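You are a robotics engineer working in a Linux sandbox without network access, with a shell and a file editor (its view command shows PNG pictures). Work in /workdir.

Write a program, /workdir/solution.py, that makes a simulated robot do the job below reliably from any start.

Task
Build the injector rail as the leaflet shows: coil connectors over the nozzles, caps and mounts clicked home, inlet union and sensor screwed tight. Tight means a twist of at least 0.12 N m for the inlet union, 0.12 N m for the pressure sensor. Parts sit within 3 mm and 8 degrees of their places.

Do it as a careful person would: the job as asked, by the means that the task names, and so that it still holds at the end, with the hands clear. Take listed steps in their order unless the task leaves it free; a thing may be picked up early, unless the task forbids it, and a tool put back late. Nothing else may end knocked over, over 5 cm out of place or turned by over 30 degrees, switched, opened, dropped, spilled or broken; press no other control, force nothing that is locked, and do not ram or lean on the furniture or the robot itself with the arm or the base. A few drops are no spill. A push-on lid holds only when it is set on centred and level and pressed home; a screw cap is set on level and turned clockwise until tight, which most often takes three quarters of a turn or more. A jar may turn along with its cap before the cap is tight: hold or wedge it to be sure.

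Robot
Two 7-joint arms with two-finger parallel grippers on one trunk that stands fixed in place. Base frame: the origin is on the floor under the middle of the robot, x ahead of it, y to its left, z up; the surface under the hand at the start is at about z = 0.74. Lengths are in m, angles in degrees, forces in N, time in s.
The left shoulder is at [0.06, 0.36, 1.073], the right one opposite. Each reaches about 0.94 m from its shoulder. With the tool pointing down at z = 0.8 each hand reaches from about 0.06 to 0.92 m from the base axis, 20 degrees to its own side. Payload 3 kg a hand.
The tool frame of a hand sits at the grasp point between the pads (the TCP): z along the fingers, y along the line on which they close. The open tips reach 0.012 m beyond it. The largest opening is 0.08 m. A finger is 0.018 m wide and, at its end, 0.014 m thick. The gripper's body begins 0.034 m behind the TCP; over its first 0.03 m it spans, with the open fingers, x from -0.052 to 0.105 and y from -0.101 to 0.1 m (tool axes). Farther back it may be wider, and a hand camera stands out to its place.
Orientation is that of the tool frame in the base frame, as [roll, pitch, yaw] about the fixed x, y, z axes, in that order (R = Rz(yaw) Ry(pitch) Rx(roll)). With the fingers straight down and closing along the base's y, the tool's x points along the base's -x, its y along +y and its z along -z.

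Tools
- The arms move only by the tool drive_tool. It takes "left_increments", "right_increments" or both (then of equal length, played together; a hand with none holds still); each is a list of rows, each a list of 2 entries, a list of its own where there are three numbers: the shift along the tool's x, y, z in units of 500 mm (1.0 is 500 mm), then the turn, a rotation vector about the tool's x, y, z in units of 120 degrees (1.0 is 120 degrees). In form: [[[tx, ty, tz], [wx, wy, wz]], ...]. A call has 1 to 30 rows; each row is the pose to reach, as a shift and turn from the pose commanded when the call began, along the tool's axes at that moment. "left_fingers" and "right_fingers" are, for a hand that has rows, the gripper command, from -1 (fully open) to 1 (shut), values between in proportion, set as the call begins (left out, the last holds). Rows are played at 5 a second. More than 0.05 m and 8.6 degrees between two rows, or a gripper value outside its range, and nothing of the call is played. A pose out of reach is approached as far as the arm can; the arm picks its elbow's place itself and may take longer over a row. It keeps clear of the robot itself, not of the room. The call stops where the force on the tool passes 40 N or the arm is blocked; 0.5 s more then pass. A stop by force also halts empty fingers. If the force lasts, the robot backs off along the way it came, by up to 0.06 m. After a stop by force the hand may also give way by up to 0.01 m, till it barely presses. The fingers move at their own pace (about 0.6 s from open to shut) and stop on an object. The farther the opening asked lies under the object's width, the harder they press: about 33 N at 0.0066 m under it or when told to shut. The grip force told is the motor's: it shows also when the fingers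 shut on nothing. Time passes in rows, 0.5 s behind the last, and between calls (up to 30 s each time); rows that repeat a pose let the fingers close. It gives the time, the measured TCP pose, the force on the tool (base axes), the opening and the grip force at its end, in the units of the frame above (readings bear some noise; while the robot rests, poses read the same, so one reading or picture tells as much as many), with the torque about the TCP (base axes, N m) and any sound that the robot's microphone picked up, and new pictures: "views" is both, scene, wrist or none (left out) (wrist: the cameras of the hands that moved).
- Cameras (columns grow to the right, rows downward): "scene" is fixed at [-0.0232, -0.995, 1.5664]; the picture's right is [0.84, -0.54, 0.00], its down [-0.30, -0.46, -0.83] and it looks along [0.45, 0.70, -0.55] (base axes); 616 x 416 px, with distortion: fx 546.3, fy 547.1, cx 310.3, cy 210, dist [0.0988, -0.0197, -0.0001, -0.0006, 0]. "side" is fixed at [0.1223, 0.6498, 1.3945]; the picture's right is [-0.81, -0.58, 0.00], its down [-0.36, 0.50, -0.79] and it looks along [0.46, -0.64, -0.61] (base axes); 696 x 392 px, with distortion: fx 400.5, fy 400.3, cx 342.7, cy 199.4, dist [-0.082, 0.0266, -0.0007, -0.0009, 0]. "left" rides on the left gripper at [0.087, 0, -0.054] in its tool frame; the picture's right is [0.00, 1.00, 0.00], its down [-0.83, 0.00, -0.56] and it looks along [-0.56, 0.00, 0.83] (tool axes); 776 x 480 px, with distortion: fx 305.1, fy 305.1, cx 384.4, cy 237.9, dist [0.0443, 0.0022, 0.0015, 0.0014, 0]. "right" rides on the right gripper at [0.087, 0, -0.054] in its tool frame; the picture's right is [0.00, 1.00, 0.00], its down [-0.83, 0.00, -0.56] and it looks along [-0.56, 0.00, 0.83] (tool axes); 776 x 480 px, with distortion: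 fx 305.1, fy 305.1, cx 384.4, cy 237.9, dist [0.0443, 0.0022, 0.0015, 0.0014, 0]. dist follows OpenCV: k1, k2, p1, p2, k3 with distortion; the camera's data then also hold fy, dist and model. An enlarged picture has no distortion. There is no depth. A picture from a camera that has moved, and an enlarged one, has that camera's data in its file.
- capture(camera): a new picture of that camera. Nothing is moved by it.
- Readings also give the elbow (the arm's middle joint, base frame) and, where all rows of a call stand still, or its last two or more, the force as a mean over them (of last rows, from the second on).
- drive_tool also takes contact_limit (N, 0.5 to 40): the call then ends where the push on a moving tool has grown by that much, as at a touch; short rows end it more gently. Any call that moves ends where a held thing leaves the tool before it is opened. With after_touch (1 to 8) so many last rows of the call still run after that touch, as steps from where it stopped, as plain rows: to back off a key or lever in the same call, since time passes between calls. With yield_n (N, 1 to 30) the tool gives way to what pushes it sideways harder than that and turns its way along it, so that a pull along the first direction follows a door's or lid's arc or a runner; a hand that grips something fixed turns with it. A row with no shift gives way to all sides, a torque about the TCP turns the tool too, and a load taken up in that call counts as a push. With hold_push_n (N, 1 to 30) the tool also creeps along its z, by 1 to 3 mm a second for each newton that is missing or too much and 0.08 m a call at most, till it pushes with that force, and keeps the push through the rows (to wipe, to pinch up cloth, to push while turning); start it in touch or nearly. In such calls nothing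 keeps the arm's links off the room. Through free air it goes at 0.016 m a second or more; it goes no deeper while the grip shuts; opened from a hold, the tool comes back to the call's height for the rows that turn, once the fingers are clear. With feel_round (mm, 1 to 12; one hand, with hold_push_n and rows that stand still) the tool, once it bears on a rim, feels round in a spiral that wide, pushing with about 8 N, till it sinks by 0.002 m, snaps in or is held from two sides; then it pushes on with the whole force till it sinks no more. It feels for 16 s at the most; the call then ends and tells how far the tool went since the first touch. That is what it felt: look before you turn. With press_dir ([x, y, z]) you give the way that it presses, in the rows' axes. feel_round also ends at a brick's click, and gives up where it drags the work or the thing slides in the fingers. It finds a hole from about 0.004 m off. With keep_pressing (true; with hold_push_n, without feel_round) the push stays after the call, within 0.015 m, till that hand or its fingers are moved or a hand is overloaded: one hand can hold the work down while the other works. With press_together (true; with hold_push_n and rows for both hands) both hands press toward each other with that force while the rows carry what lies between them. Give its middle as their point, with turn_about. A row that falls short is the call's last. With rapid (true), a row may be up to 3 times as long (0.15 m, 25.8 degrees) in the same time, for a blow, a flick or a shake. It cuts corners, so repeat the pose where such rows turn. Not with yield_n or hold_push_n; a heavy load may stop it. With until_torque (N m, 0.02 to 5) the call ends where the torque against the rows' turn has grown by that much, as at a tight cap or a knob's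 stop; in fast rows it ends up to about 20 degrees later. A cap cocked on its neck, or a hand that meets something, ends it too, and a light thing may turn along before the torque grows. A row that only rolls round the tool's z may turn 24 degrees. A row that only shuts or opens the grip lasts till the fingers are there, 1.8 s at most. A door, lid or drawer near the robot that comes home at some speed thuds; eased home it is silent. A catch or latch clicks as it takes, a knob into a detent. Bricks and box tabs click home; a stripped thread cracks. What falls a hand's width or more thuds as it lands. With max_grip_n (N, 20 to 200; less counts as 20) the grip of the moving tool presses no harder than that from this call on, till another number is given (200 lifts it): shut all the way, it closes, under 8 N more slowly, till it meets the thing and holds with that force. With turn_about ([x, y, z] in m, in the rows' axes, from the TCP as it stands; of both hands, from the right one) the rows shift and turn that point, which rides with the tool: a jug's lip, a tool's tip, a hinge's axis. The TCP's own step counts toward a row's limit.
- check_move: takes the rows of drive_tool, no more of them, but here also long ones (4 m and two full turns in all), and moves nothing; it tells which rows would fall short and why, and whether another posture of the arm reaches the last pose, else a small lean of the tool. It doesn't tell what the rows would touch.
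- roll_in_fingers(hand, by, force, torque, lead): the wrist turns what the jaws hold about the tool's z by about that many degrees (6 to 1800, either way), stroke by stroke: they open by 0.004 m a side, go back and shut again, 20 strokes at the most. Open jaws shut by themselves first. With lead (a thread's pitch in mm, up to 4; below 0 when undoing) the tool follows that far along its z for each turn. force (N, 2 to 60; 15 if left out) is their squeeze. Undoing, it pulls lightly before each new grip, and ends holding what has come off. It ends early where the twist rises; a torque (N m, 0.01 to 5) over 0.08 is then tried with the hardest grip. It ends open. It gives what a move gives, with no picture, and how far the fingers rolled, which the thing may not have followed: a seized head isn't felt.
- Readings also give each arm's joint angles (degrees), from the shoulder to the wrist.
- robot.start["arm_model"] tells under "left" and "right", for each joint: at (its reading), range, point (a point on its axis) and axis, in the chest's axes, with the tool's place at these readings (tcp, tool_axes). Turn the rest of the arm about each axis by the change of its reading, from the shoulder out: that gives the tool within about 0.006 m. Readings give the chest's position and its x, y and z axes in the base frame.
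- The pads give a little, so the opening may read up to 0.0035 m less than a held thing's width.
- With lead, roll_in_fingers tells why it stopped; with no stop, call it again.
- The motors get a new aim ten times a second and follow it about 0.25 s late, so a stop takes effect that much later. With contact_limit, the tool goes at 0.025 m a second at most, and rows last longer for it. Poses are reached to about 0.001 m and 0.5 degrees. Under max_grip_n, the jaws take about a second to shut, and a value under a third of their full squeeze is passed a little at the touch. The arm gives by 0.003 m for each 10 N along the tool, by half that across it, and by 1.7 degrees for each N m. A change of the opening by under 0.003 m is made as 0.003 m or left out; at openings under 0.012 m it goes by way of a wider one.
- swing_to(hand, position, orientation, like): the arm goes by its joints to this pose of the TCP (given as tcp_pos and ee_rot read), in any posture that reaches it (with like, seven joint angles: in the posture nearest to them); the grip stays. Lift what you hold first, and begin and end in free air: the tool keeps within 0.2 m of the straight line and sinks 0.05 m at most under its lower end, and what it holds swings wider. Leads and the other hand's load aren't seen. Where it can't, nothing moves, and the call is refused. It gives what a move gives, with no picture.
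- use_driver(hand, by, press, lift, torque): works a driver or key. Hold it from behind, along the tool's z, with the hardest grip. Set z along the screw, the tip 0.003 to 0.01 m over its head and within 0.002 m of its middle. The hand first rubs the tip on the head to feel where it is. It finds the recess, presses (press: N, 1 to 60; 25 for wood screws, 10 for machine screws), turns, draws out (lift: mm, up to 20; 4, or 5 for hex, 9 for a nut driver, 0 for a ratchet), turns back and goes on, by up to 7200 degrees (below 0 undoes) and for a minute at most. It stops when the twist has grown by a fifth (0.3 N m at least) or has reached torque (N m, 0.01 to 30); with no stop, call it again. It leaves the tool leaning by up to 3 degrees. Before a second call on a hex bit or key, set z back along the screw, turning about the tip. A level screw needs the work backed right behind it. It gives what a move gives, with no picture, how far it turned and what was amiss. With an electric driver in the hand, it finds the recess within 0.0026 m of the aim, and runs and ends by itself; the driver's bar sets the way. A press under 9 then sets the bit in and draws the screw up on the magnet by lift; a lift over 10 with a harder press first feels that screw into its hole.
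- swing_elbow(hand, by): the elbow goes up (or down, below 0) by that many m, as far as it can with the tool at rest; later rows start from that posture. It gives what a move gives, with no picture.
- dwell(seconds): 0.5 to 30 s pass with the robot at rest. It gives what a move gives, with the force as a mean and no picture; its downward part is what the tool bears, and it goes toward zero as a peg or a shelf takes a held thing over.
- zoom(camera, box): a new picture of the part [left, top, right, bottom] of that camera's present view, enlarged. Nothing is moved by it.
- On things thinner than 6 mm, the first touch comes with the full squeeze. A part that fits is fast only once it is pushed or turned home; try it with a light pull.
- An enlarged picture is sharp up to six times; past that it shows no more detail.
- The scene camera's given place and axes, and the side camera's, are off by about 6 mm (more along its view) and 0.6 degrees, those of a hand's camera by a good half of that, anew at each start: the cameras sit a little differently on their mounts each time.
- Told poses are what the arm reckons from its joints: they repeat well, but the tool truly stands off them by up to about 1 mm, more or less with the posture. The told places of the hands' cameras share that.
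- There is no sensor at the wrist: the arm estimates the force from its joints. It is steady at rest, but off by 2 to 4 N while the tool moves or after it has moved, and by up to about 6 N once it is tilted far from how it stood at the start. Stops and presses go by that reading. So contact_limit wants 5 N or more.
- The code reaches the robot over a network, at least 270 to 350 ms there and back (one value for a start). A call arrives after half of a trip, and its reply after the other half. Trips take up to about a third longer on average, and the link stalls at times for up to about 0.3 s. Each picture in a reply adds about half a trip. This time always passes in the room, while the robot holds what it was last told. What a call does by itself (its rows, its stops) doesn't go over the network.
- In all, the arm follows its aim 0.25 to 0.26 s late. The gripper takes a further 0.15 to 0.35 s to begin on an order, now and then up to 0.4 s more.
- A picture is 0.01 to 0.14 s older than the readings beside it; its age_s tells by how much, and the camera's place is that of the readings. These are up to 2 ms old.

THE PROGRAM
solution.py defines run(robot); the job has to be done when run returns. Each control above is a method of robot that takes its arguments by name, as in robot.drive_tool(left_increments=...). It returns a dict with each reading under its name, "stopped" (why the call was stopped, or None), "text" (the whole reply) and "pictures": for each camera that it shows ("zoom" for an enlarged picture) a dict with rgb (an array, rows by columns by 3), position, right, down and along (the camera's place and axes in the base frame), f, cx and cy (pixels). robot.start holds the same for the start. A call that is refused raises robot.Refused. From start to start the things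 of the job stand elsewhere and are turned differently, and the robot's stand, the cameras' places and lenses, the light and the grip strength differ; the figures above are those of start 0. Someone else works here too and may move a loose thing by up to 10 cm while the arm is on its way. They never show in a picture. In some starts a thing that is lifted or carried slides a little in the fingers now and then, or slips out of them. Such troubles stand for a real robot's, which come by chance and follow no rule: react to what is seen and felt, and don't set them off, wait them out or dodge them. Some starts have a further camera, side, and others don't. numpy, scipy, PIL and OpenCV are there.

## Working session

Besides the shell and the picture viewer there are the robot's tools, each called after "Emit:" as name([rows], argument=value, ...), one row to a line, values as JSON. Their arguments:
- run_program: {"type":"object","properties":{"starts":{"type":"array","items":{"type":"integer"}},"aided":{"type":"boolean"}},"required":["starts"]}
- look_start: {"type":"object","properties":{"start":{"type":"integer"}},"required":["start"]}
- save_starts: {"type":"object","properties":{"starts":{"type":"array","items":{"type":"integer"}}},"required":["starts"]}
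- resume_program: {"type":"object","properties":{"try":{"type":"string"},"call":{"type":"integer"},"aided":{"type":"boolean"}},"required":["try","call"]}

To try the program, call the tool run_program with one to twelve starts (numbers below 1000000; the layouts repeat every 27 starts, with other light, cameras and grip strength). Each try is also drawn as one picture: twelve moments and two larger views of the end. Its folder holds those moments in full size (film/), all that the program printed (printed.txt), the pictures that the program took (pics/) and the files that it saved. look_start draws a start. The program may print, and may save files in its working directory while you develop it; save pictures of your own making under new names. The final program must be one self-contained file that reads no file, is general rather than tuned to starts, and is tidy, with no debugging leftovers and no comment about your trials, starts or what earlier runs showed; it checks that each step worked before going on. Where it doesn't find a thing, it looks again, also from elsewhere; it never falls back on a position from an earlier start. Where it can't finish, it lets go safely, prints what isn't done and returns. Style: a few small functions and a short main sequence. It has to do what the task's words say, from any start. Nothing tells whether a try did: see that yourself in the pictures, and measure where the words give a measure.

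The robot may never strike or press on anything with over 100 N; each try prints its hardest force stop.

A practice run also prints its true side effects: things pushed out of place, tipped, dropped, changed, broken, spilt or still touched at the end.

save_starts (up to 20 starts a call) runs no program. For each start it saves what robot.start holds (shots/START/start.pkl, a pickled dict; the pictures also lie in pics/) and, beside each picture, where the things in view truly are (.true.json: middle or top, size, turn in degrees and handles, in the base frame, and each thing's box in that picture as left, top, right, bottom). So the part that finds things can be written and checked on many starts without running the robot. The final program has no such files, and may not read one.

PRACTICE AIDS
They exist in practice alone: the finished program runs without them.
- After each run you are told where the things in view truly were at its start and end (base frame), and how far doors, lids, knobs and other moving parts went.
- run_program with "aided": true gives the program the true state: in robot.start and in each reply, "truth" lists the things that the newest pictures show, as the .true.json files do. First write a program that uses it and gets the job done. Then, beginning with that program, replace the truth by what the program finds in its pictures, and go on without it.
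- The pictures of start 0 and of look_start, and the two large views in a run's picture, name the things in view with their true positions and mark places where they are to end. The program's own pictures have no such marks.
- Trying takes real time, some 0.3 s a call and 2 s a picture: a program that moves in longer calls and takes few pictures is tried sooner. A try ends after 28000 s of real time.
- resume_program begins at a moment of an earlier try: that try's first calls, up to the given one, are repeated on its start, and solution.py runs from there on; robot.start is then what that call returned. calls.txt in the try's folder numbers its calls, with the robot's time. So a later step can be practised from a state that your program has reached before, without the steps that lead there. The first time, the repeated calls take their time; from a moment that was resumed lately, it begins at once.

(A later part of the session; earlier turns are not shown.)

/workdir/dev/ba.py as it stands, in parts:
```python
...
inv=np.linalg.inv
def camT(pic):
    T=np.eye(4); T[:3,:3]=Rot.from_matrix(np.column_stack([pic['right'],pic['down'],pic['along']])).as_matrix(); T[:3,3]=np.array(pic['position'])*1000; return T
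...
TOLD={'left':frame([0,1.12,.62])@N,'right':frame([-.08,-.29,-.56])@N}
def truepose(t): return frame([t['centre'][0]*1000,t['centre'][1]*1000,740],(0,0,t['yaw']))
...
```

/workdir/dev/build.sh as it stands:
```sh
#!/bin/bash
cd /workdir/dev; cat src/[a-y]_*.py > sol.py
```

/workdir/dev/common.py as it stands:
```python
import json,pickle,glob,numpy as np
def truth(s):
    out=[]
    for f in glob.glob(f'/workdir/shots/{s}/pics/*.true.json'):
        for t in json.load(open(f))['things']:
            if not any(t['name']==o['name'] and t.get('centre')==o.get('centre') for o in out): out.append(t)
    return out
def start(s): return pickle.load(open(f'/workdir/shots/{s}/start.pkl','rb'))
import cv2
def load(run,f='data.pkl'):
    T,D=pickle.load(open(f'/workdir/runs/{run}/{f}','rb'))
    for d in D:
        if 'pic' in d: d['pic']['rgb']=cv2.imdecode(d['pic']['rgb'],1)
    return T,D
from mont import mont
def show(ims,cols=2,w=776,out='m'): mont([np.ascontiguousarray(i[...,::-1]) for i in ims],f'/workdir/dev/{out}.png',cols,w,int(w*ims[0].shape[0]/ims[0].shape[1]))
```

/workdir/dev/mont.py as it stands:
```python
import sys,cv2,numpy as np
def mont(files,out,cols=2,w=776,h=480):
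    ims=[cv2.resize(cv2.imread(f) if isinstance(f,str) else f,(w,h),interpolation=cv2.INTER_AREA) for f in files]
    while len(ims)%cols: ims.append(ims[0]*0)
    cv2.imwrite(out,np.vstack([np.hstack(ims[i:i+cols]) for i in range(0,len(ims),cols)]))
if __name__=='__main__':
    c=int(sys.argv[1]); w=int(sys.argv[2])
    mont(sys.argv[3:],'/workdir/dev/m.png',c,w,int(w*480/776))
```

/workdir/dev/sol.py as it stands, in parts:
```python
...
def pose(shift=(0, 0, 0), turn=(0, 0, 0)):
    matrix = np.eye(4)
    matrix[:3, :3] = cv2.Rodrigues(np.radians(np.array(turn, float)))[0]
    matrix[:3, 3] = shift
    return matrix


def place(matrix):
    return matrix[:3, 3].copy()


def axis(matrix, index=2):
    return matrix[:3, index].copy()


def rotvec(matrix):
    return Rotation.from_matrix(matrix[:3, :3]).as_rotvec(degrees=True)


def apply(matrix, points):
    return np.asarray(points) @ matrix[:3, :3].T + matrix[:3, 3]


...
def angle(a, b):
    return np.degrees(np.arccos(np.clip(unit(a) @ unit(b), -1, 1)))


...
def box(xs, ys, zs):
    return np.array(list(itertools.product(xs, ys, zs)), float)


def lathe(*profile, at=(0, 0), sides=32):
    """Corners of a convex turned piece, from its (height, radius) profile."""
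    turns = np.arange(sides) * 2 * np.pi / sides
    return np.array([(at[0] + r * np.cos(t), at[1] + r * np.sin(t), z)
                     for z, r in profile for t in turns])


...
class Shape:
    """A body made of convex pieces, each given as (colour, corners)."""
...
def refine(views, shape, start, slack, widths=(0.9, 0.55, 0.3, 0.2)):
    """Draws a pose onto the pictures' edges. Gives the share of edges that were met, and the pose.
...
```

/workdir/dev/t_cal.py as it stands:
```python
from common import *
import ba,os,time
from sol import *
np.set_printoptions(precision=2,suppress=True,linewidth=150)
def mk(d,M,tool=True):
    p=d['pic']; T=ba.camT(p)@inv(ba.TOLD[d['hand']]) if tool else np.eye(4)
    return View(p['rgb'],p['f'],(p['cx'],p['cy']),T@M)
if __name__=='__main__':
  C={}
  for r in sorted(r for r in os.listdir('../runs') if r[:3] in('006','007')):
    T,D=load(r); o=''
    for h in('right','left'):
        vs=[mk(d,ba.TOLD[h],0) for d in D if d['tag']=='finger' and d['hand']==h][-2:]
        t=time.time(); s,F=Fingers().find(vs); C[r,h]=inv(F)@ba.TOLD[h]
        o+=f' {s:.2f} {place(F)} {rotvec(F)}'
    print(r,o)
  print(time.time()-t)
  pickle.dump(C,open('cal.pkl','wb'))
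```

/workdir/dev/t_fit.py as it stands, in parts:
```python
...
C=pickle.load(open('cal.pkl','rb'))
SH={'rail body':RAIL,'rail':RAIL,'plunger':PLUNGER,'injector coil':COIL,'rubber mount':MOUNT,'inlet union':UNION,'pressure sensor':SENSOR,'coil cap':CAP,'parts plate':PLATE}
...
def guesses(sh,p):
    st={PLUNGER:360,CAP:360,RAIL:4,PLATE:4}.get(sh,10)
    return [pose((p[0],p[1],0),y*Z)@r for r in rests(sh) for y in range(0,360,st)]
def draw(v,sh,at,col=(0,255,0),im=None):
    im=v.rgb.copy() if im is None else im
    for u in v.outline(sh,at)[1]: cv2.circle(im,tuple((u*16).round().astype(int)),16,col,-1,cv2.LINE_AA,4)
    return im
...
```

View /workdir/dev/m.png

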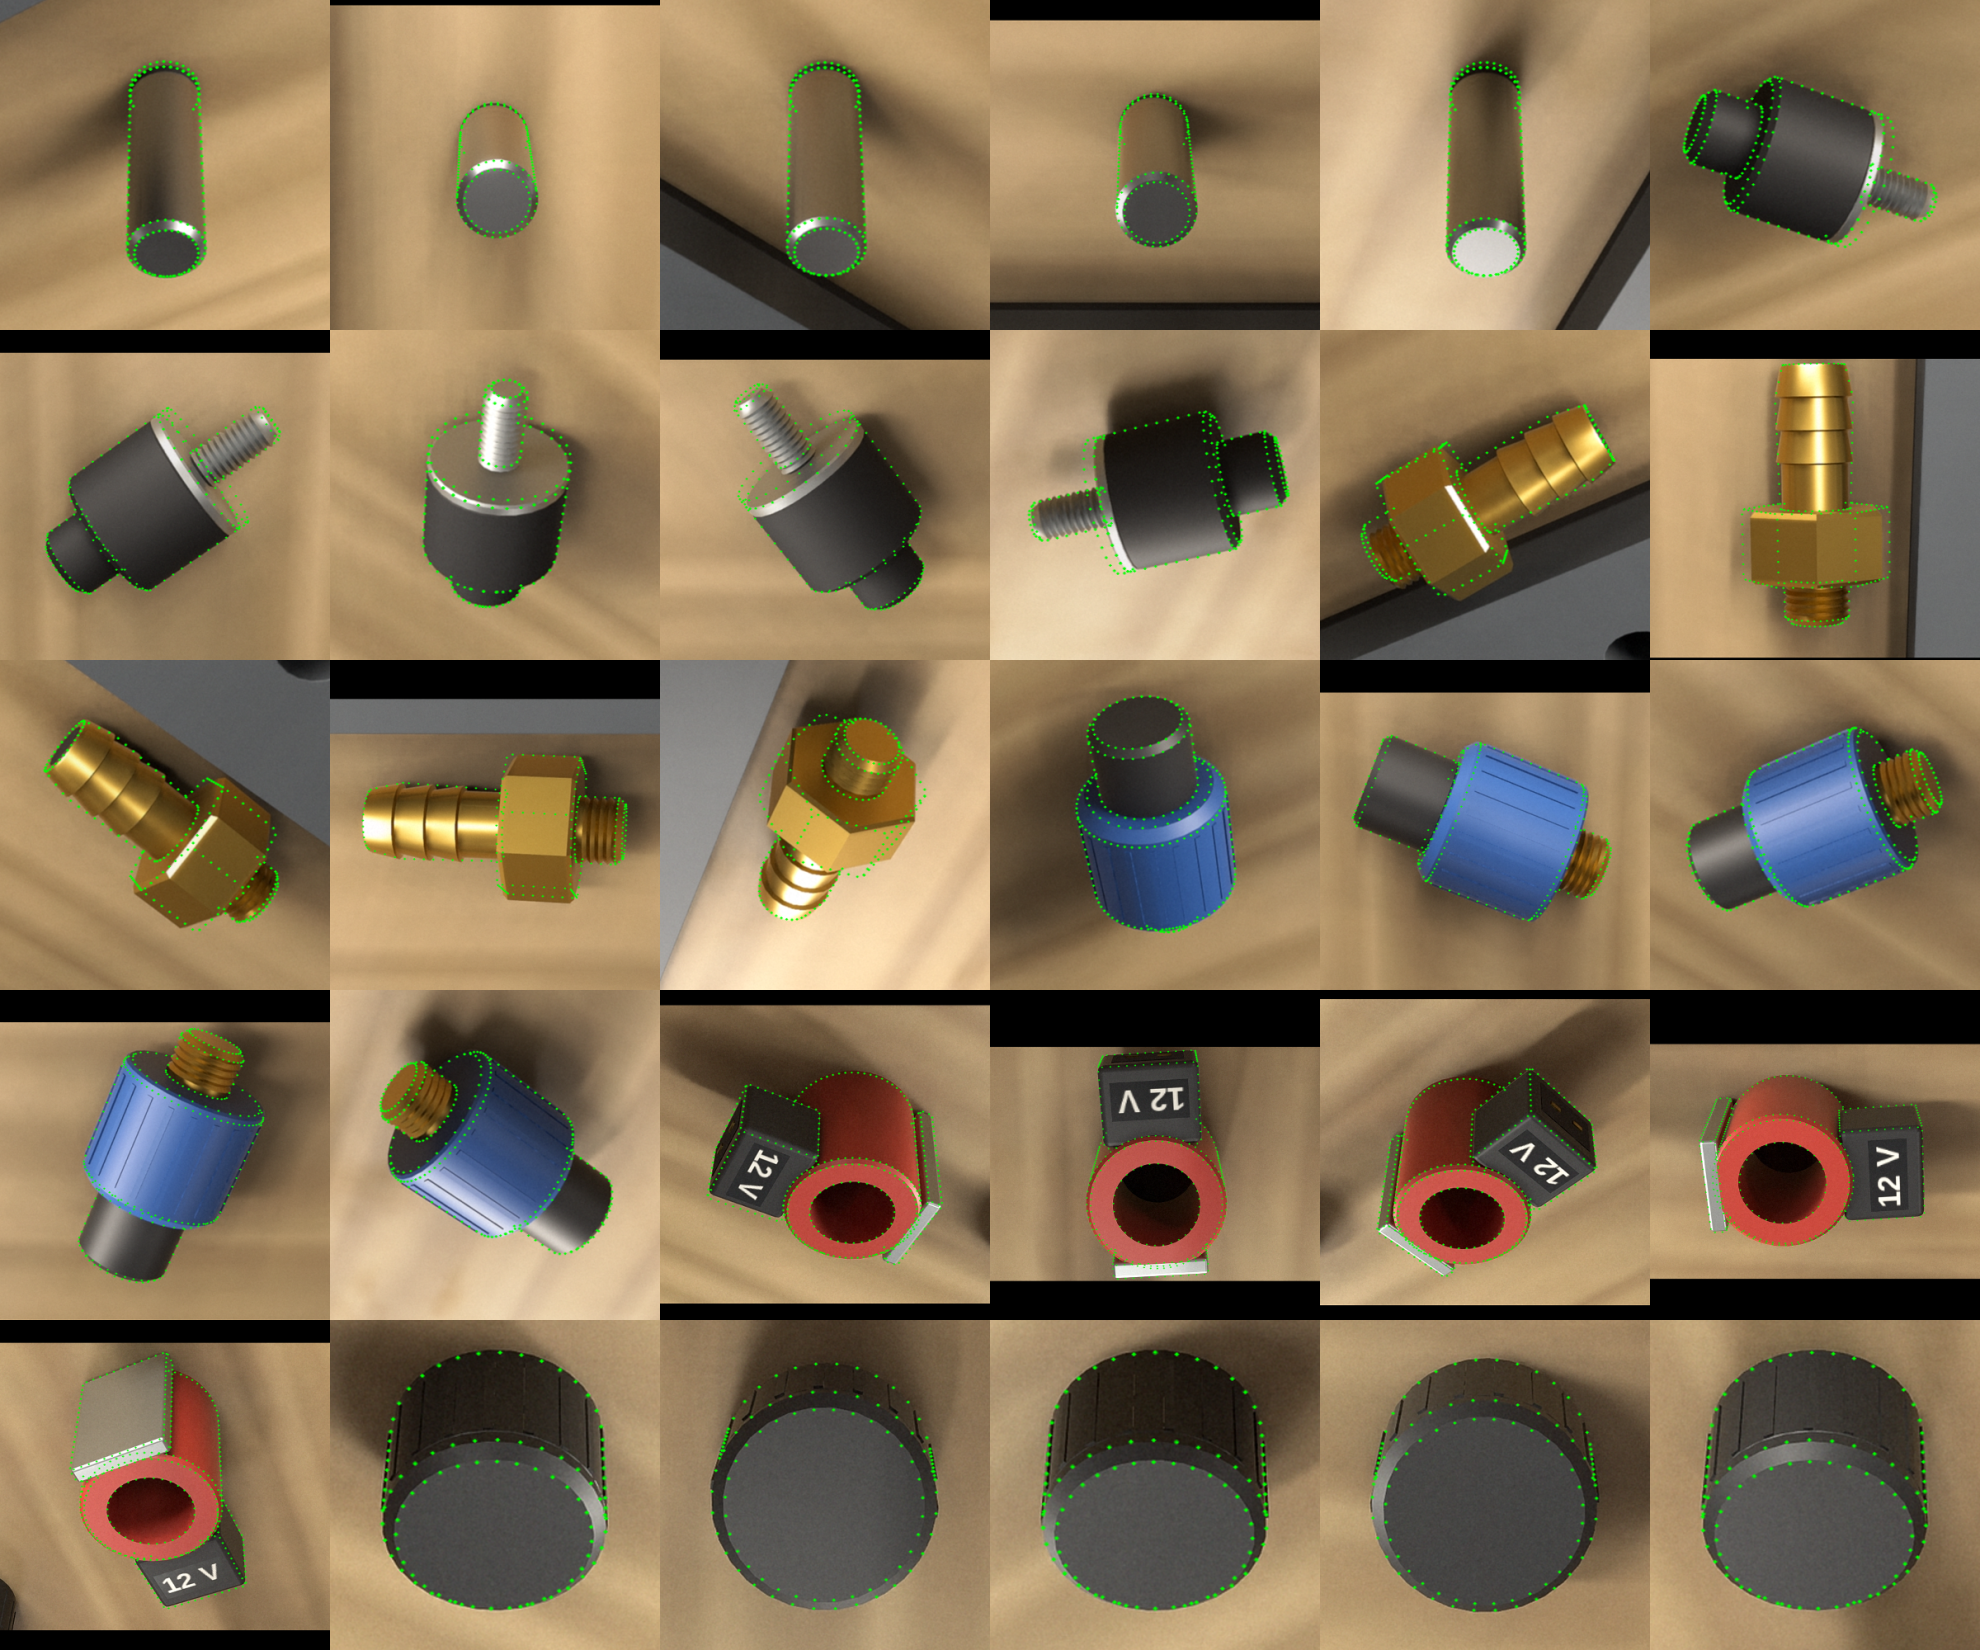

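```bash
cd /workdir/dev && cat > tune.py <<'E'
from t_fit import *
M={
'plunger':(lambda r,h,c,s,b:Shape(("black",lathe((0,r-b),(b,r),(s,r))),("steel",lathe((s,r),(h-c,r),(h,r-c)))),[5,34,.9,1.5,.4]),
'rubber mount':(lambda r0,c0,z1,r1,z2,z3,r2,h,c1:Shape(("black",lathe((0,r0-c0),(c0,r0),(z1,r0))),("black",lathe((z1,r1-c1),(z1+c1,r1),(z2,r1))),("steel",lathe((z2,r1),(z3,r1))),("steel",lathe((z3,r2),(h-.8,r2),(h,r2-.8),sides=16))),[5.4,1.2,8,10,23,24.5,2.9,37,.8]),
'inlet union':(lambda r0,z1,r1,z2,r2,r3,z3,r4,h:Shape(("brass",lathe((0,r0-.9),(1,r0),(z1,r0))),("brass",apply(pose(turn=30*Z),lathe((z1,r1),(z2,r1),sides=6))),("brass",lathe((z2,r2),(z3,r3),(h,r4)))),[5.1,7,11.5,18,5.3,6,35,4.8,40]),
'pressure sensor':(lambda r0,z1,r1,c0,c1,z2,r2,h:Shape(("brass",lathe((0,r0-.9),(1,r0),(z1,r0))),("blue",lathe((z1,r1-c0),(z1+c0,r1),(z2-c1,r1),(z2,r1-c1))),("black",lathe((z2,r2),(h-1,r2),(h,r2-1)))),[5.1,7,11.5,.6,2,27,7.5,39]),
'injector coil':(lambda r,h,c,rb,w,y1,w2,y2,z1,z2:Shape(("red",lathe((0,r-c),(c,r),(h-c,r),(h,r-c))),("red",lathe((h-.1,0),(h,rb))),("steel",box((-w,w),(12.5,y1),(0.3,h))),("black",box((-w2,w2),(-y2,-11),(z1,z2)))),[13,28,.8,8,9,14.3,8.8,25.8,13,27]),
'coil cap':(lambda r,h,c,b:Shape(("black",lathe((0,r-b),(b,r),(h-c,r),(h,r-c)))),[11,16,1.5,.5]),
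}
for tag in sys.argv[1:]:
    mkS,p=M[tag]; p=np.array(p,float); S=[]
    for r in ba.RUNS:
        T,D=load(r); ds=[d for d in D if d['tag']==tag]
        if not ds: continue
        vs=[mk(d,C[r,d['hand']]) for d in ds]; c=np.array(ds[0]['thing']['centre'])*1000
        s,at=fit(vs[0],SH[tag],guesses(SH[tag],c),10,(2,2,.7,.3,.3,5))
        s,at=refine(vs,mkS(p),at,(2,2,2,2,2,3)); S.append([vs,at])
    def sc(p,upd=False):
        sh=mkS(p); t=[]
        for e in S:
            if upd: e[1]=refine(e[0],sh,e[1],(2,2,2,2,2,3))[1]
            t+=[refine([v],sh,e[1],(.15,.15,.15,.2,.2,.2),widths=(.3,.15))[0] for v in e[0]]
        return np.mean(t)
    for st in(.5,.25,.1):
        b=sc(p,True)
        for i in range(len(p)):
            for sg in(1,-1):
                ok=0
                while True:
                    q=p.copy(); q[i]+=sg*st
                    if q[i]<.1: break
                    s=sc(q)
                    if s>b+.001: b,p,ok=s,q,1
                    else: break
                if ok: break
    print(tag,round(b,3),p)
    for vs,at in S: print('   ',place(at),round(angle(axis(at),Z),1),axis(at,0),apply(at,mkS(p).middle)[2].round(1))
E
export OMP_NUM_THREADS=1 OPENBLAS_NUM_THREADS=1; (python tune.py plunger 'rubber mount' 'inlet union' > a.txt &  python tune.py 'pressure sensor' 'injector coil' 'coil cap' > b.txt; wait); cat a.txt b.txt
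```

```text
Traceback (most recent call last):
  File "/workdir/dev/tune.py", line 17, in <module>
    s,at=refine(vs,mkS(p),at,(2,2,2,2,2,3)); S.append([vs,at])
                   ~~~^^^
TypeError: <lambda>() missing 4 required positional arguments: 'h', 'c', 's', and 'b'
Traceback (most recent call last):
  File "/workdir/dev/tune.py", line 17, in <module>
    s,at=refine(vs,mkS(p),at,(2,2,2,2,2,3)); S.append([vs,at])
                   ~~~^^^
TypeError: <lambda>() missing 7 required positional arguments: 'z1', 'r1', 'c0', 'c1', 'z2', 'r2', and 'h'
```

```bash
cd /workdir/dev && cat > t3.py <<'E'
from t_fit import *
ims=[]
for r in ba.RUNS[:2]:
    T,D=load(r)
    for i,d in enumerate([d for d in D if d['tag']=='rail']):
            v=mk(d,C[r,d['hand']]); sh=RAIL; c=np.array(d['thing']['centre'])*1000
            t=time.time(); s,at=fit(v,sh,[ba.truepose(d['thing'])],15,(2,2,.7,.2,.2,2))
            print(f"{s:.2f} {(place(at)-[*c[:2],740]).round(1)} {rotvec(inv(ba.truepose(d['thing']))@at)}",round(time.time()-t,2)) if i%3==1 else 0
            if r==ba.RUNS[0] and i in(1,4,7,10,11,13): ims.append(draw(v,sh,at))
show(ims,2,900)
E
python t3.py
```

```text
0.64 [ 0.2 -0.4 -0.5] [ 0.16 -0.17  0.14] 0.21
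0.64 [-0.2 -0.5 -1. ] [-0.19  0.01  0.21] 0.2
0.68 [-0.  -0.  -0.4] [ 0.04 -0.09  0.13] 0.18
0.65 [-0.4 -0.7 -0.9] [-0.01 -0.04  0.15] 0.17
0.64 [-0.8 -0.1 -0.4] [-0.04  0.13  0.13] 0.17
0.69 [ 1.  -0.5 -0.1] [ 0.06 -0.17  0.18] 0.19
0.63 [ 0.5 -1.  -1.1] [-0.23 -0.25  0.31] 0.16
0.66 [ 0.6 -1.3  0.1] [-0.13 -0.01  0.13] 0.18
0.68 [ 1.  -0.2 -0.5] [ 0.12 -0.28  0.23] 0.2
0.66 [ 0.2 -0.3  0.5] [0.1  0.05 0.26] 0.16
0.68 [ 0.3 -0.4  0.1] [ 0.18 -0.08  0.05] 0.18
0.66 [ 0.5 -0.8 -0.6] [-0.11 -0.06  0.07] 0.16
0.65 [ 0.9 -1.   0.4] [-0.13 -0.12  0.06] 0.19
0.67 [ 0.6 -0.5 -0.1] [ 0.   -0.11  0.08] 0.18
0.63 [ 1.  -0.6  0.3] [-0.11  0.01  0.04] 0.2
0.64 [ 0.5  0.6 -0.2] [ 0.21 -0.07  0.14] 0.23
0.65 [ 0.3  0.8 -1.1] [ 0.01 -0.11  0.09] 0.17
0.67 [0.4 0.6 0.2] [-0.01 -0.11  0.08] 0.16
0.66 [ 0.7  0.6 -0.5] [ 0.05 -0.06  0.09] 0.19
0.68 [0.9 1.3 0.4] [ 0.22 -0.15  0.2 ] 0.14
```

View /workdir/dev/m.png

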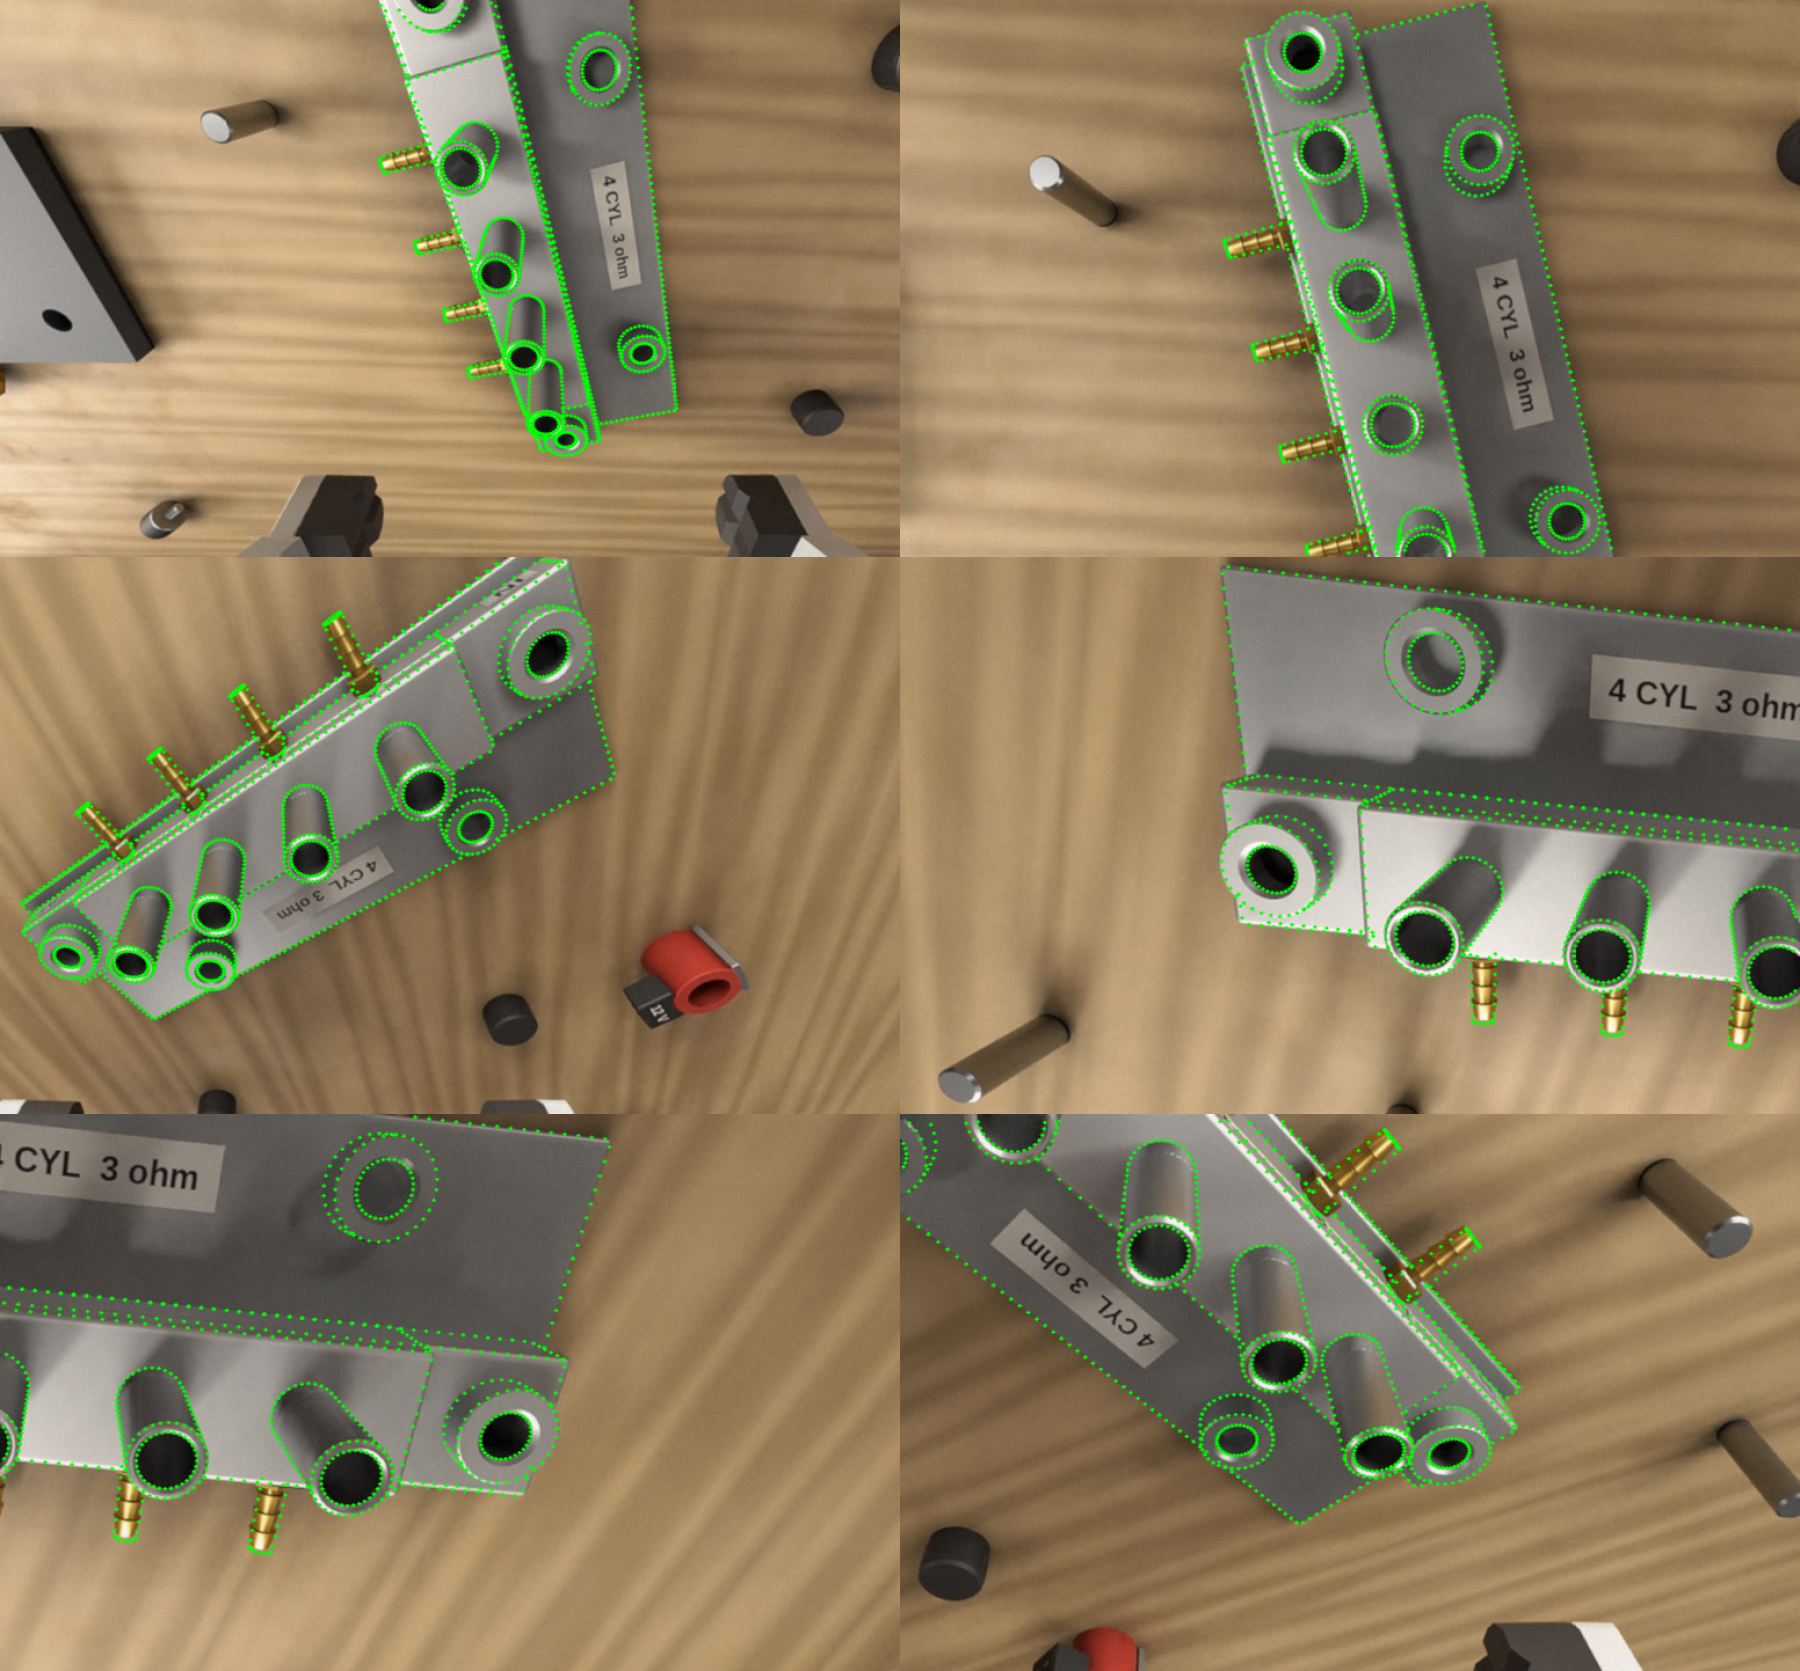

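```bash
cd /workdir/dev && python - <<'E'
s=open('tune.py').read()
s=s.replace("mkS,p=M[tag];","f_,p=M[tag]; mkS=lambda p:f_(*p);")
s=s.replace("M={\n","""M={
'rail':(lambda bx,by0,by1,bz,mx,my0,my1,mz,ux,uy0,uy1,uz,tr,tz,br,bz2,pr,pz,phr,phz,sr,sz,shr,shz,nz,nl,nr:Shape(
    ("grey", box((-bx, bx), (-by0, by1), (0, bz))),
    *[("grey", box((s*ux, s*mx), (-my0, my1), (bz, mz))) for s in(-1,1)],
    ("grey", box((-ux, ux), (-uy0, uy1), (bz, uz))),
    *[("steel", lathe((uz, tr), (tz, tr), at=at)) for at in TUBES],
    *[("black", lathe((bz2-.1, 0), (bz2, br), at=at)) for at in TUBES],
    *[("grey", lathe((mz, pr), (pz, pr), at=at)) for at in PORTS],
    *[("black", lathe((phz-.1, 0), (phz, phr), at=at)) for at in PORTS],
    *[("grey", lathe((bz, sr), (sz, sr), at=at)) for at in SOCKETS],
    *[("steel", lathe((shz-.1, 0), (shz, shr), at=at)) for at in SOCKETS],
    *[("brass", apply(pose((x, -28, nz), 90 * X), lathe((0, nr), (nl, nr-.3), sides=16)))
      for x, _ in TUBES],
    step=3),[111.8,33.4,50.3,2.6,108,28,5,19.5,75.2,28.1,5.1,26.2,7.4,62,5.5,61.8,10.9,27.3,5.5,26.6,10.8,12,6.05,11.3,14,22.5,3]),
""").replace("vs=[mk(d,C[r,d['hand']]) for d in ds];","ds=ds[1:15:3] if tag=='rail' else ds; vs=[mk(d,C[r,d['hand']]) for d in ds];").replace("guesses(SH[tag],c),10","[ba.truepose(ds[0]['thing'])] if tag=='rail' else guesses(SH[tag],c),10")
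open('tune.py','w').write(s)
E
export OMP_NUM_THREADS=1 OPENBLAS_NUM_THREADS=1; (python tune.py plunger 'rubber mount' 'inlet union'  'pressure sensor' 'injector coil' 'coil cap' > a.txt &  python tune.py rail > b.txt; wait); cat a.txt b.txt
```

```text
plunger 0.696 [ 5.  33.5  0.8  2.   0.5]
    [ 494.36 -267.41  740.86] 0.1 [1.   0.02 0.  ] 757.6
    [ 495.14 -268.    740.36] 0.1 [ 1.   -0.05 -0.  ] 757.1
    [ 507.76 -198.41  740.8 ] 0.2 [ 1.    0.05 -0.  ] 757.6
    [ 364.47 -180.97  740.93] 0.1 [ 1.    0.02 -0.  ] 757.7
rubber mount 0.57 [ 5.4   1.2   8.   10.   23.   24.5   2.75 36.5   0.8 ]
    [ 442.23 -322.63  750.13] 90.1 [ 0.59 -0.81 -0.03] 750.1
    [ 442.91 -322.96  749.82] 89.9 [ 0.59 -0.81 -0.03] 749.9
    [ 478.95 -395.41  750.21] 90.1 [ 0.26 -0.96  0.  ] 750.2
    [ 632.58 -326.66  749.8 ] 89.7 [ 0.37 -0.93 -0.04] 749.9
inlet union 0.521 [ 5.1   7.5  11.5  17.25  4.9   6.   35.5   4.9  40.  ]
    [ 642.2  -228.42  752.96] 100.1 [ 1.    0.02 -0.  ] 749.4
    [ 643.07 -229.45  752.84] 100.1 [1.   0.02 0.  ] 749.3
    [ 392.52 -355.55  752.93] 100.6 [-0.92  0.4  -0.  ] 749.3
    [661.69 -21.19 752.9 ] 100.4 [-0.63 -0.78  0.  ] 749.3
pressure sensor 0.654 [ 5.1   6.85 11.5   0.5   1.5  27.    7.4  38.9 ]
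    [ 349.   -130.88  751.79] 90.0 [ 0.38  0.93 -0.  ] 751.8
    [ 349.88 -130.72  751.63] 90.1 [ 0.38  0.93 -0.  ] 751.6
    [ 461.23 -193.93  751.61] 89.9 [-0.22 -0.98  0.03] 751.7
    [ 539.68 -333.23  751.54] 89.7 [ 1.   -0.05  0.  ] 751.6
injector coil 0.584 [13.   28.65  0.55  8.    8.5  14.3   8.65 25.7  14.   27.25]
    [554.79 369.99 739.75] 0.4 [-1.   -0.07  0.  ] 754.1
    [554.2  370.76 739.13] 0.3 [-1.   -0.07  0.  ] 753.5
    [553.27 238.57 739.2 ] 0.1 [ 0.63  0.78 -0.  ] 753.5
    [617.78 352.36 738.68] 0.1 [-0.32 -0.95  0.  ] 753.0
coil cap 0.658 [11.   16.75  1.25  0.75]
    [549.04 314.17 739.75] 0.4 [ 1.   -0.01  0.  ] 748.1
    [548.58 315.12 739.32] 0.0 [1.   0.01 0.  ] 747.7
    [528.28 349.48 739.38] 0.1 [ 1.   -0.01 -0.  ] 747.8
    [607.95 257.62 738.89] 0.2 [ 1.   -0.03  0.  ] 747.3
rail 0.523 [111.8   33.15  50.3    2.1  109.25  28.     5.    18.5   75.2   28.1    5.1   26.2    7.5   61.75   5.5   61.8   10.9   27.3    5.5   26.5   10.8
  12.     6.05  10.8   11.5   22.5    3.  ]
    [570.93  52.67 740.19] 0.1 [0.97 0.24 0.  ] 771.1
    [571.69  52.36 740.  ] 0.1 [0.97 0.24 0.  ] 770.9
    [469.66   2.15 740.28] 0.2 [-0.69 -0.72  0.  ] 771.2
    [459.11  20.47 740.52] 0.1 [-1.  -0.1 -0. ] 771.4
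```

```bash
cd /workdir/dev && cat > src/b_shapes.py <<'E'

# ---------------------------------------------------------------- the things of the job

TUBES = [(x, -11.5) for x in (-51, -17, 17, 51)]
PORTS = [(-96, -11.5), (96, -11.5)]
SOCKETS = [(-62, 35.6), (62, 35.6)]

RAIL = Shape(
    ("grey", box((-111.8, 111.8), (-33.2, 50.3), (0, 2.3))),
    ("grey", box((-75.2, 75.2), (-28.1, 5.1), (2.3, 26.2))),
    *[("grey", box((75.2 * end, 109.3 * end), (-28, 5), (2.3, 18.4))) for end in (-1, 1)],
    *[("steel", lathe((26.2, 7.5), (62, 7.5), at=at)) for at in TUBES],
    *[("black", lathe((61.7, 0), (61.8, 5.5), at=at)) for at in TUBES],
    *[("grey", lathe((18.4, 10.9), (27.3, 10.9), at=at)) for at in PORTS],
    *[("black", lathe((26.4, 0), (26.5, 5.5), at=at)) for at in PORTS],
    *[("grey", lathe((2.3, 10.8), (12, 10.8), at=at)) for at in SOCKETS],
    *[("steel", lathe((11.1, 0), (11.2, 6.05), at=at)) for at in SOCKETS],
    *[("brass", apply(pose((x, -28, 11.5), 90 * X), lathe((0, 3), (22.5, 2.7), sides=16)))
      for x, _ in TUBES],
    step=3)
PLATE = Shape(
    ("grey", box((-87, 87), (-51, 51), (0, 14))),
    *[("black", lathe((13.9, 0), (14, 5.7), at=(x, y), sides=16))
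      for x in (-63, -21, 21, 63) for y in (-28, 28)],
    step=3)
MOUNT = Shape(
    ("black", lathe((0, 4.2), (1.2, 5.4), (8, 5.4))),
    ("black", lathe((8, 9.2), (8.8, 10), (23, 10))),
    ("steel", lathe((23, 10), (24.5, 10))),
    ("steel", lathe((24.5, 2.8), (35.7, 2.8), (36.5, 2), sides=16)))
UNION = Shape(
    ("brass", lathe((0, 4.2), (1, 5.1), (7.4, 5.1))),
    ("brass", lathe((7.4, 11.5), (17.3, 11.5), sides=6)),
    ("brass", lathe((17.3, 4.9), (35.5, 6), (40, 4.9))))
SENSOR = Shape(
    ("brass", lathe((0, 4.2), (1, 5.1), (7, 5.1))),
    ("blue", lathe((7, 11), (7.5, 11.5), (25.5, 11.5), (27, 10))),
    ("black", lathe((27, 7.4), (38, 7.4), (39, 6.4))))
PLUNGER = Shape(
    ("black", lathe((0, 4.3), (1, 4.9), (2.5, 4.9))),
    ("steel", lathe((2.5, 5), (33.2, 5), (34, 4.2))))
COIL = Shape(
    ("red", lathe((0, 12.6), (0.4, 13), (27.4, 13), (28, 12.4))),
    ("red", lathe((27.9, 0), (28, 8))),
    ("steel", box((-8.5, 8.5), (12.5, 14.3), (0, 28))),
    ("black", box((-8.7, 8.7), (-25.7, -11), (13.4, 26.7))))
CAP = Shape(("black", lathe((0, 10.6), (0.4, 11), (14.8, 11), (16, 9.8))))
E
./build.sh; python - <<'E'
from common import *
import ba
from sol import *
np.set_printoptions(precision=2,suppress=True,linewidth=150)
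for h in('left','right'):
  E=[]
  for s in range(27):
    st=start(s); T=np.eye(4); T[:3,:3]=Rotation.from_euler('xyz',st[h+'_ee_rot'],degrees=True).as_matrix(); T[:3,3]=np.array(st[h+'_tcp_pos'])*1000
    M=inv(T)@ba.camT(st['pictures'][h])@inv(ba.TOLD[h]); E.append([*place(M),*rotvec(M),*place(T),*st['chest position']])
  E=np.array(E); print(E.mean(0),E.std(0),E.min(0)[6:],E.max(0)[6:],sep='\n')
print(st['arm_model']); print(st['text'])
E
cat ../runs/005_start4/printed.txt | cut -c1-250 | tail -30
```

```text
[  -0.01   -0.04   -0.02    0.01   -0.01    0.02  532.82  233.5  1048.27   -0.      0.      1.07]
[ 0.19  0.17  0.22  0.05  0.07  0.07 54.86 79.39 29.6   0.    0.    0.  ]
[437.5   45.3  995.3   -0.    -0.     1.07]
[ 648.5   441.5  1091.8     0.      0.      1.07]
[   0.     -0.     -0.01    0.01   -0.     -0.    554.37 -228.58 1030.63   -0.      0.      1.07]
[ 0.17  0.18  0.24  0.04  0.07  0.06 58.75 65.17 31.04  0.    0.    0.  ]
[ 472.8  -365.1   987.7    -0.     -0.      1.07]
[ 658.1   -67.4  1085.9     0.      0.      1.07]
{'left': {'at': [-9.29, -11.4, -0.59, 133.76, -0.1, 57.75, -9.92], 'range': [[-164.0, 164.0], [-99.0, 99.0], [-164.0, 164.0], [6.0, 174.0], [-164.0, 164.0], [-33.0, 179.0], [-209.0, 119.0]], 'point': [[0.06, 0.36, 0.0], [0.06, 0.36, 0.0], [-0.0017, 0.3499, 0.3098], [0.078, 0.3638, 0.3261], [0.4411, 0.4267, 0.1902], [0.4411, 0.4267, 0.1902], [0.5277, 0.4416, 0.0831]], 'axis': [[0.0, 0.0, -1.0], [-0.1614, 0.9869, 0.0], [0.1951, 0.0319, -0.9803], [-0.1714, 0.9852, -0.002], [-0.8324, -0.1437, 0.5352], [-0.1705, 0.9854, -0.0006], [0.0017, 0.0009, 1.0]], 'slides': [False, False, False, False, False, False, False], 'tcp': [0.5275, 0.4415, -0.0169], 'tool_axes': [[-1.0, 0.0018, 0.0017], [0.0018, 1.0, -0.0009], [-0.0017, -0.0009, -1.0]]}, 'right':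 {'at': [27.1, 5.5, 5.16, 123.92, -0.63, 50.61, 32.64], 'range': [[-164.0, 164.0], [-99.0, 99.0], [-164.0, 164.0], [6.0, 174.0], [-164.0, 164.0], [-33.0, 179.0], [-209.0, 119.0]], 'point': [[0.06, -0.36, 0.0], [0.06, -0.36, 0.0], [0.087, -0.3462, 0.3145], [0.1564, -0.3023, 0.3067], [0.4508, -0.1148, 0.1267], [0.4508, -0.1148, 0.1267], [0.5249, -0.0673, 0.0197]], 'axis': [[0.0, 0.0, 1.0], [-0.4556, 0.8902, 0.0], [0.0854, 0.0437, 0.9954], [-0.5334, 0.8458, 0.0086], [0.6507, 0.4168, -0.6347], [-0.5394, 0.8421, 0.0001], [-0.0002, 0.0, -1.0]], 'slides': [False, False, False, False, False, False, False], 'tcp': [0.5249, -0.0673, -0.0803], 'tool_axes': [[-1.0, 0.0001, 0.0002], [0.0001, 1.0, 0.0], [-0.0002, 0.0, -1.0]]}}
clock: 0.0
left_tcp_pos: [0.5276, 0.4415, 1.0564]
left_ee_rot: [-179.9, -0.1, 179.9]
left_contact_force: [0.0, 0.0, 0.0]
left_moment: [0.0, 0.0, 0.0]
left_opening: 0.08
left_finger_force: 0.0
left_joint angles: [-9.3, -11.4, -0.6, 133.8, -0.1, 57.7, -9.9]
left_elbow: [0.0782, 0.3641, 1.3989]
right_tcp_pos: [0.5251, -0.0674, 0.9927]
right_ee_rot: [180.0, 0.0, -180.0]
right_contact_force: [0.0, 0.0, 0.0]
right_moment: [0.0, 0.0, 0.0]
right_opening: 0.08
right_finger_force: 0.0
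right_joint angles: [27.1, 5.5, 5.2, 123.9, -0.6, 50.6, 32.6]
right_elbow: [0.1561, -0.302, 1.38]
chest position: [-0.0001, -0.0, 1.073]
chest axes: [[1.0, 0.0, 0.0], [0.0, 1.0, 0.0], [0.0, 0.0, 1.0]]
down l t 17.3 [0.4999, 0.3001, 0.8904] [-180.0, 0.0, 180.0] F [-0.5, -0.5, 0.6] M [-0.05, 0.01, 0.32] op 0.0801 0.1 stop None []
down l t 18.4 [0.5, 0.2999, 0.885] [-180.0, 0.0, 180.0] F [-1.0, -0.3, 1.2] M [-0.09, -0.12, 0.09] op 0.0801 0.1 stop None []
up l t 19.4 [0.5002, 0.3, 0.8907] [-180.0, 0.0, 180.0] F [-0.7, 0.3, -0.2] M [-0.31, 0.01, -0.09] op 0.0801 0.1 stop None []
up l t 20.4 [0.4999, 0.3, 0.895] [-180.0, 0.0, 180.0] F [-1.0, 0.6, -0.6] M [-0.36, -0.07, -0.21] op 0.0801 0.2 stop None []
{'stopped': None, 'text': 'left hand would fall short: row 1 (row 1: the arm is stretched; short by 0.136 m and 0.0 degrees; no clear posture reaches the last pose from here)', 'left hand would fall short': 'row 1 (row 1: the arm is stretched; short 
{'stopped': None, 'text': 'every row is in reach', 'every row is in reach': '', 'truth': [{'name': 'rail body', 'centre': [0.793, 0.102, 0.771], 'size': [0.224, 0.101, 0.063], 'yaw': -88.0, 'tilt': 0, 'foot_top_z': [0.74, 0.803]}, {'name': 'plunger',
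{'stopped': None, 'text': 'every row is in reach', 'every row is in reach': '', 'truth': [{'name': 'rail body', 'centre': [0.793, 0.102, 0.771], 'size': [0.224, 0.101, 0.063], 'yaw': -88.0, 'tilt': 0, 'foot_top_z': [0.74, 0.803]}, {'name': 'plunger',
 l t 25.1 [0.5002, 0.1054, 1.0867] [179.7, 45.0, 89.6] F [0.3, 0.9, -2.3] M [-0.43, 0.04, -0.15] op 0.0801 0.1 stop None []
[26.5, -12.5, -6.7, 137.1, 54.7, 52.3, -104.5]
 r t 28.6 [0.499, 0.0001, 0.9804] [-179.9, 45.1, -89.7] F [1.5, -1.1, -1.1] M [0.24, 0.17, -0.09] op 0.0195 0.1 stop None []
[12.0, 5.7, 22.1, 132.3, 70.5, 36.5, -114.1]
d0.080 l t 33.6 [0.4998, 0.0568, 1.0365] [179.8, 45.0, 89.9] F [-1.0, -0.3, -1.1] M [-0.35, -0.11, 0.04] op 0.0281 0.0 stop None []
 r t 33.6 [0.4992, -0.0002, 0.9806] [179.9, 45.1, -89.9] F [1.3, -0.7, -0.9] M [0.11, 0.27, -0.14] op 0.0195 0.1 stop None []
[-0.00021213  0.0002      0.0801152 ]
d0.050 l t 35.9 [0.4995, 0.0351, 1.0157] [-179.5, 45.1, 90.4] F [-0.3, -0.5, -1.4] M [-0.29, -0.03, 0.11] op 0.0281 0.1 stop None []
 r t 35.9 [0.4992, -0.0003, 0.9806] [179.9, 45.1, -89.9] F [1.0, -0.6, -1.2] M [0.09, 0.35, -0.06] op 0.0195 0.0 stop None []
[0.00042426 0.0005     0.05006316]
d0.040 l t 37.4 [0.5001, 0.0282, 1.0075] [179.8, 45.0, 89.9] F [-0.7, 0.4, 0.4] M [-0.26, -0.07, 0.11] op 0.0281 0.0 stop None []
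 r t 37.4 [0.4991, -0.0002, 0.9806] [179.9, 45.1, -89.9] F [0.7, -0.4, -1.2] M [0.07, 0.33, -0.13] op 0.0195 0.1 stop None []
[-4.94974747e-04 -1.00000000e-04  3.93858477e-02]
d0.030 l t 38.8 [0.4994, 0.0216, 1.0016] [179.8, 45.0, 89.9] F [-0.4, 1.9, -1.5] M [-0.43, 0.08, -0.09] op 0.0281 0.1 stop None []
 r t 38.8 [0.4992, -0.0002, 0.9805] [179.9, 45.1, -89.9] F [1.0, -0.2, -1.4] M [0.06, 0.31, -0.06] op 0.0195 0.1 stop None []
[4.59999554e-17 6.00000000e-04 3.05470129e-02]
d0.025 l t 40.1 [0.5006, 0.0171, 0.9974] [179.8, 45.0, 89.9] F [-1.5, 0.6, -1.3] M [-0.54, -0.01, 0.13] op 0.0281 0.1 stop None []
 r t 40.1 [0.4992, -0.0002, 0.9806] [179.9, 45.1, -89.9] F [0.9, -0.2, -1.3] M [0.05, 0.3, -0.06] op 0.0195 0.0 stop None []
[ 0.00021213 -0.0006      0.02439518]
d0.022 l t 41.3 [0.5006, 0.0159, 0.9958] [-179.5, 45.1, 89.9] F [-1.2, 1.5, -0.3] M [-0.37, -0.01, 0.14] op 0.0281 0.1 stop None []
 r t 41.3 [0.4993, -0.0002, 0.9805] [179.9, 45.1, -90.0] F [1.0, -0.2, -1.4] M [0.06, 0.32, -0.05] op 0.0195 0.0 stop None []
[-7.07106781e-05 -6.00000000e-04  2.24152850e-02]
42.632465839385986
```

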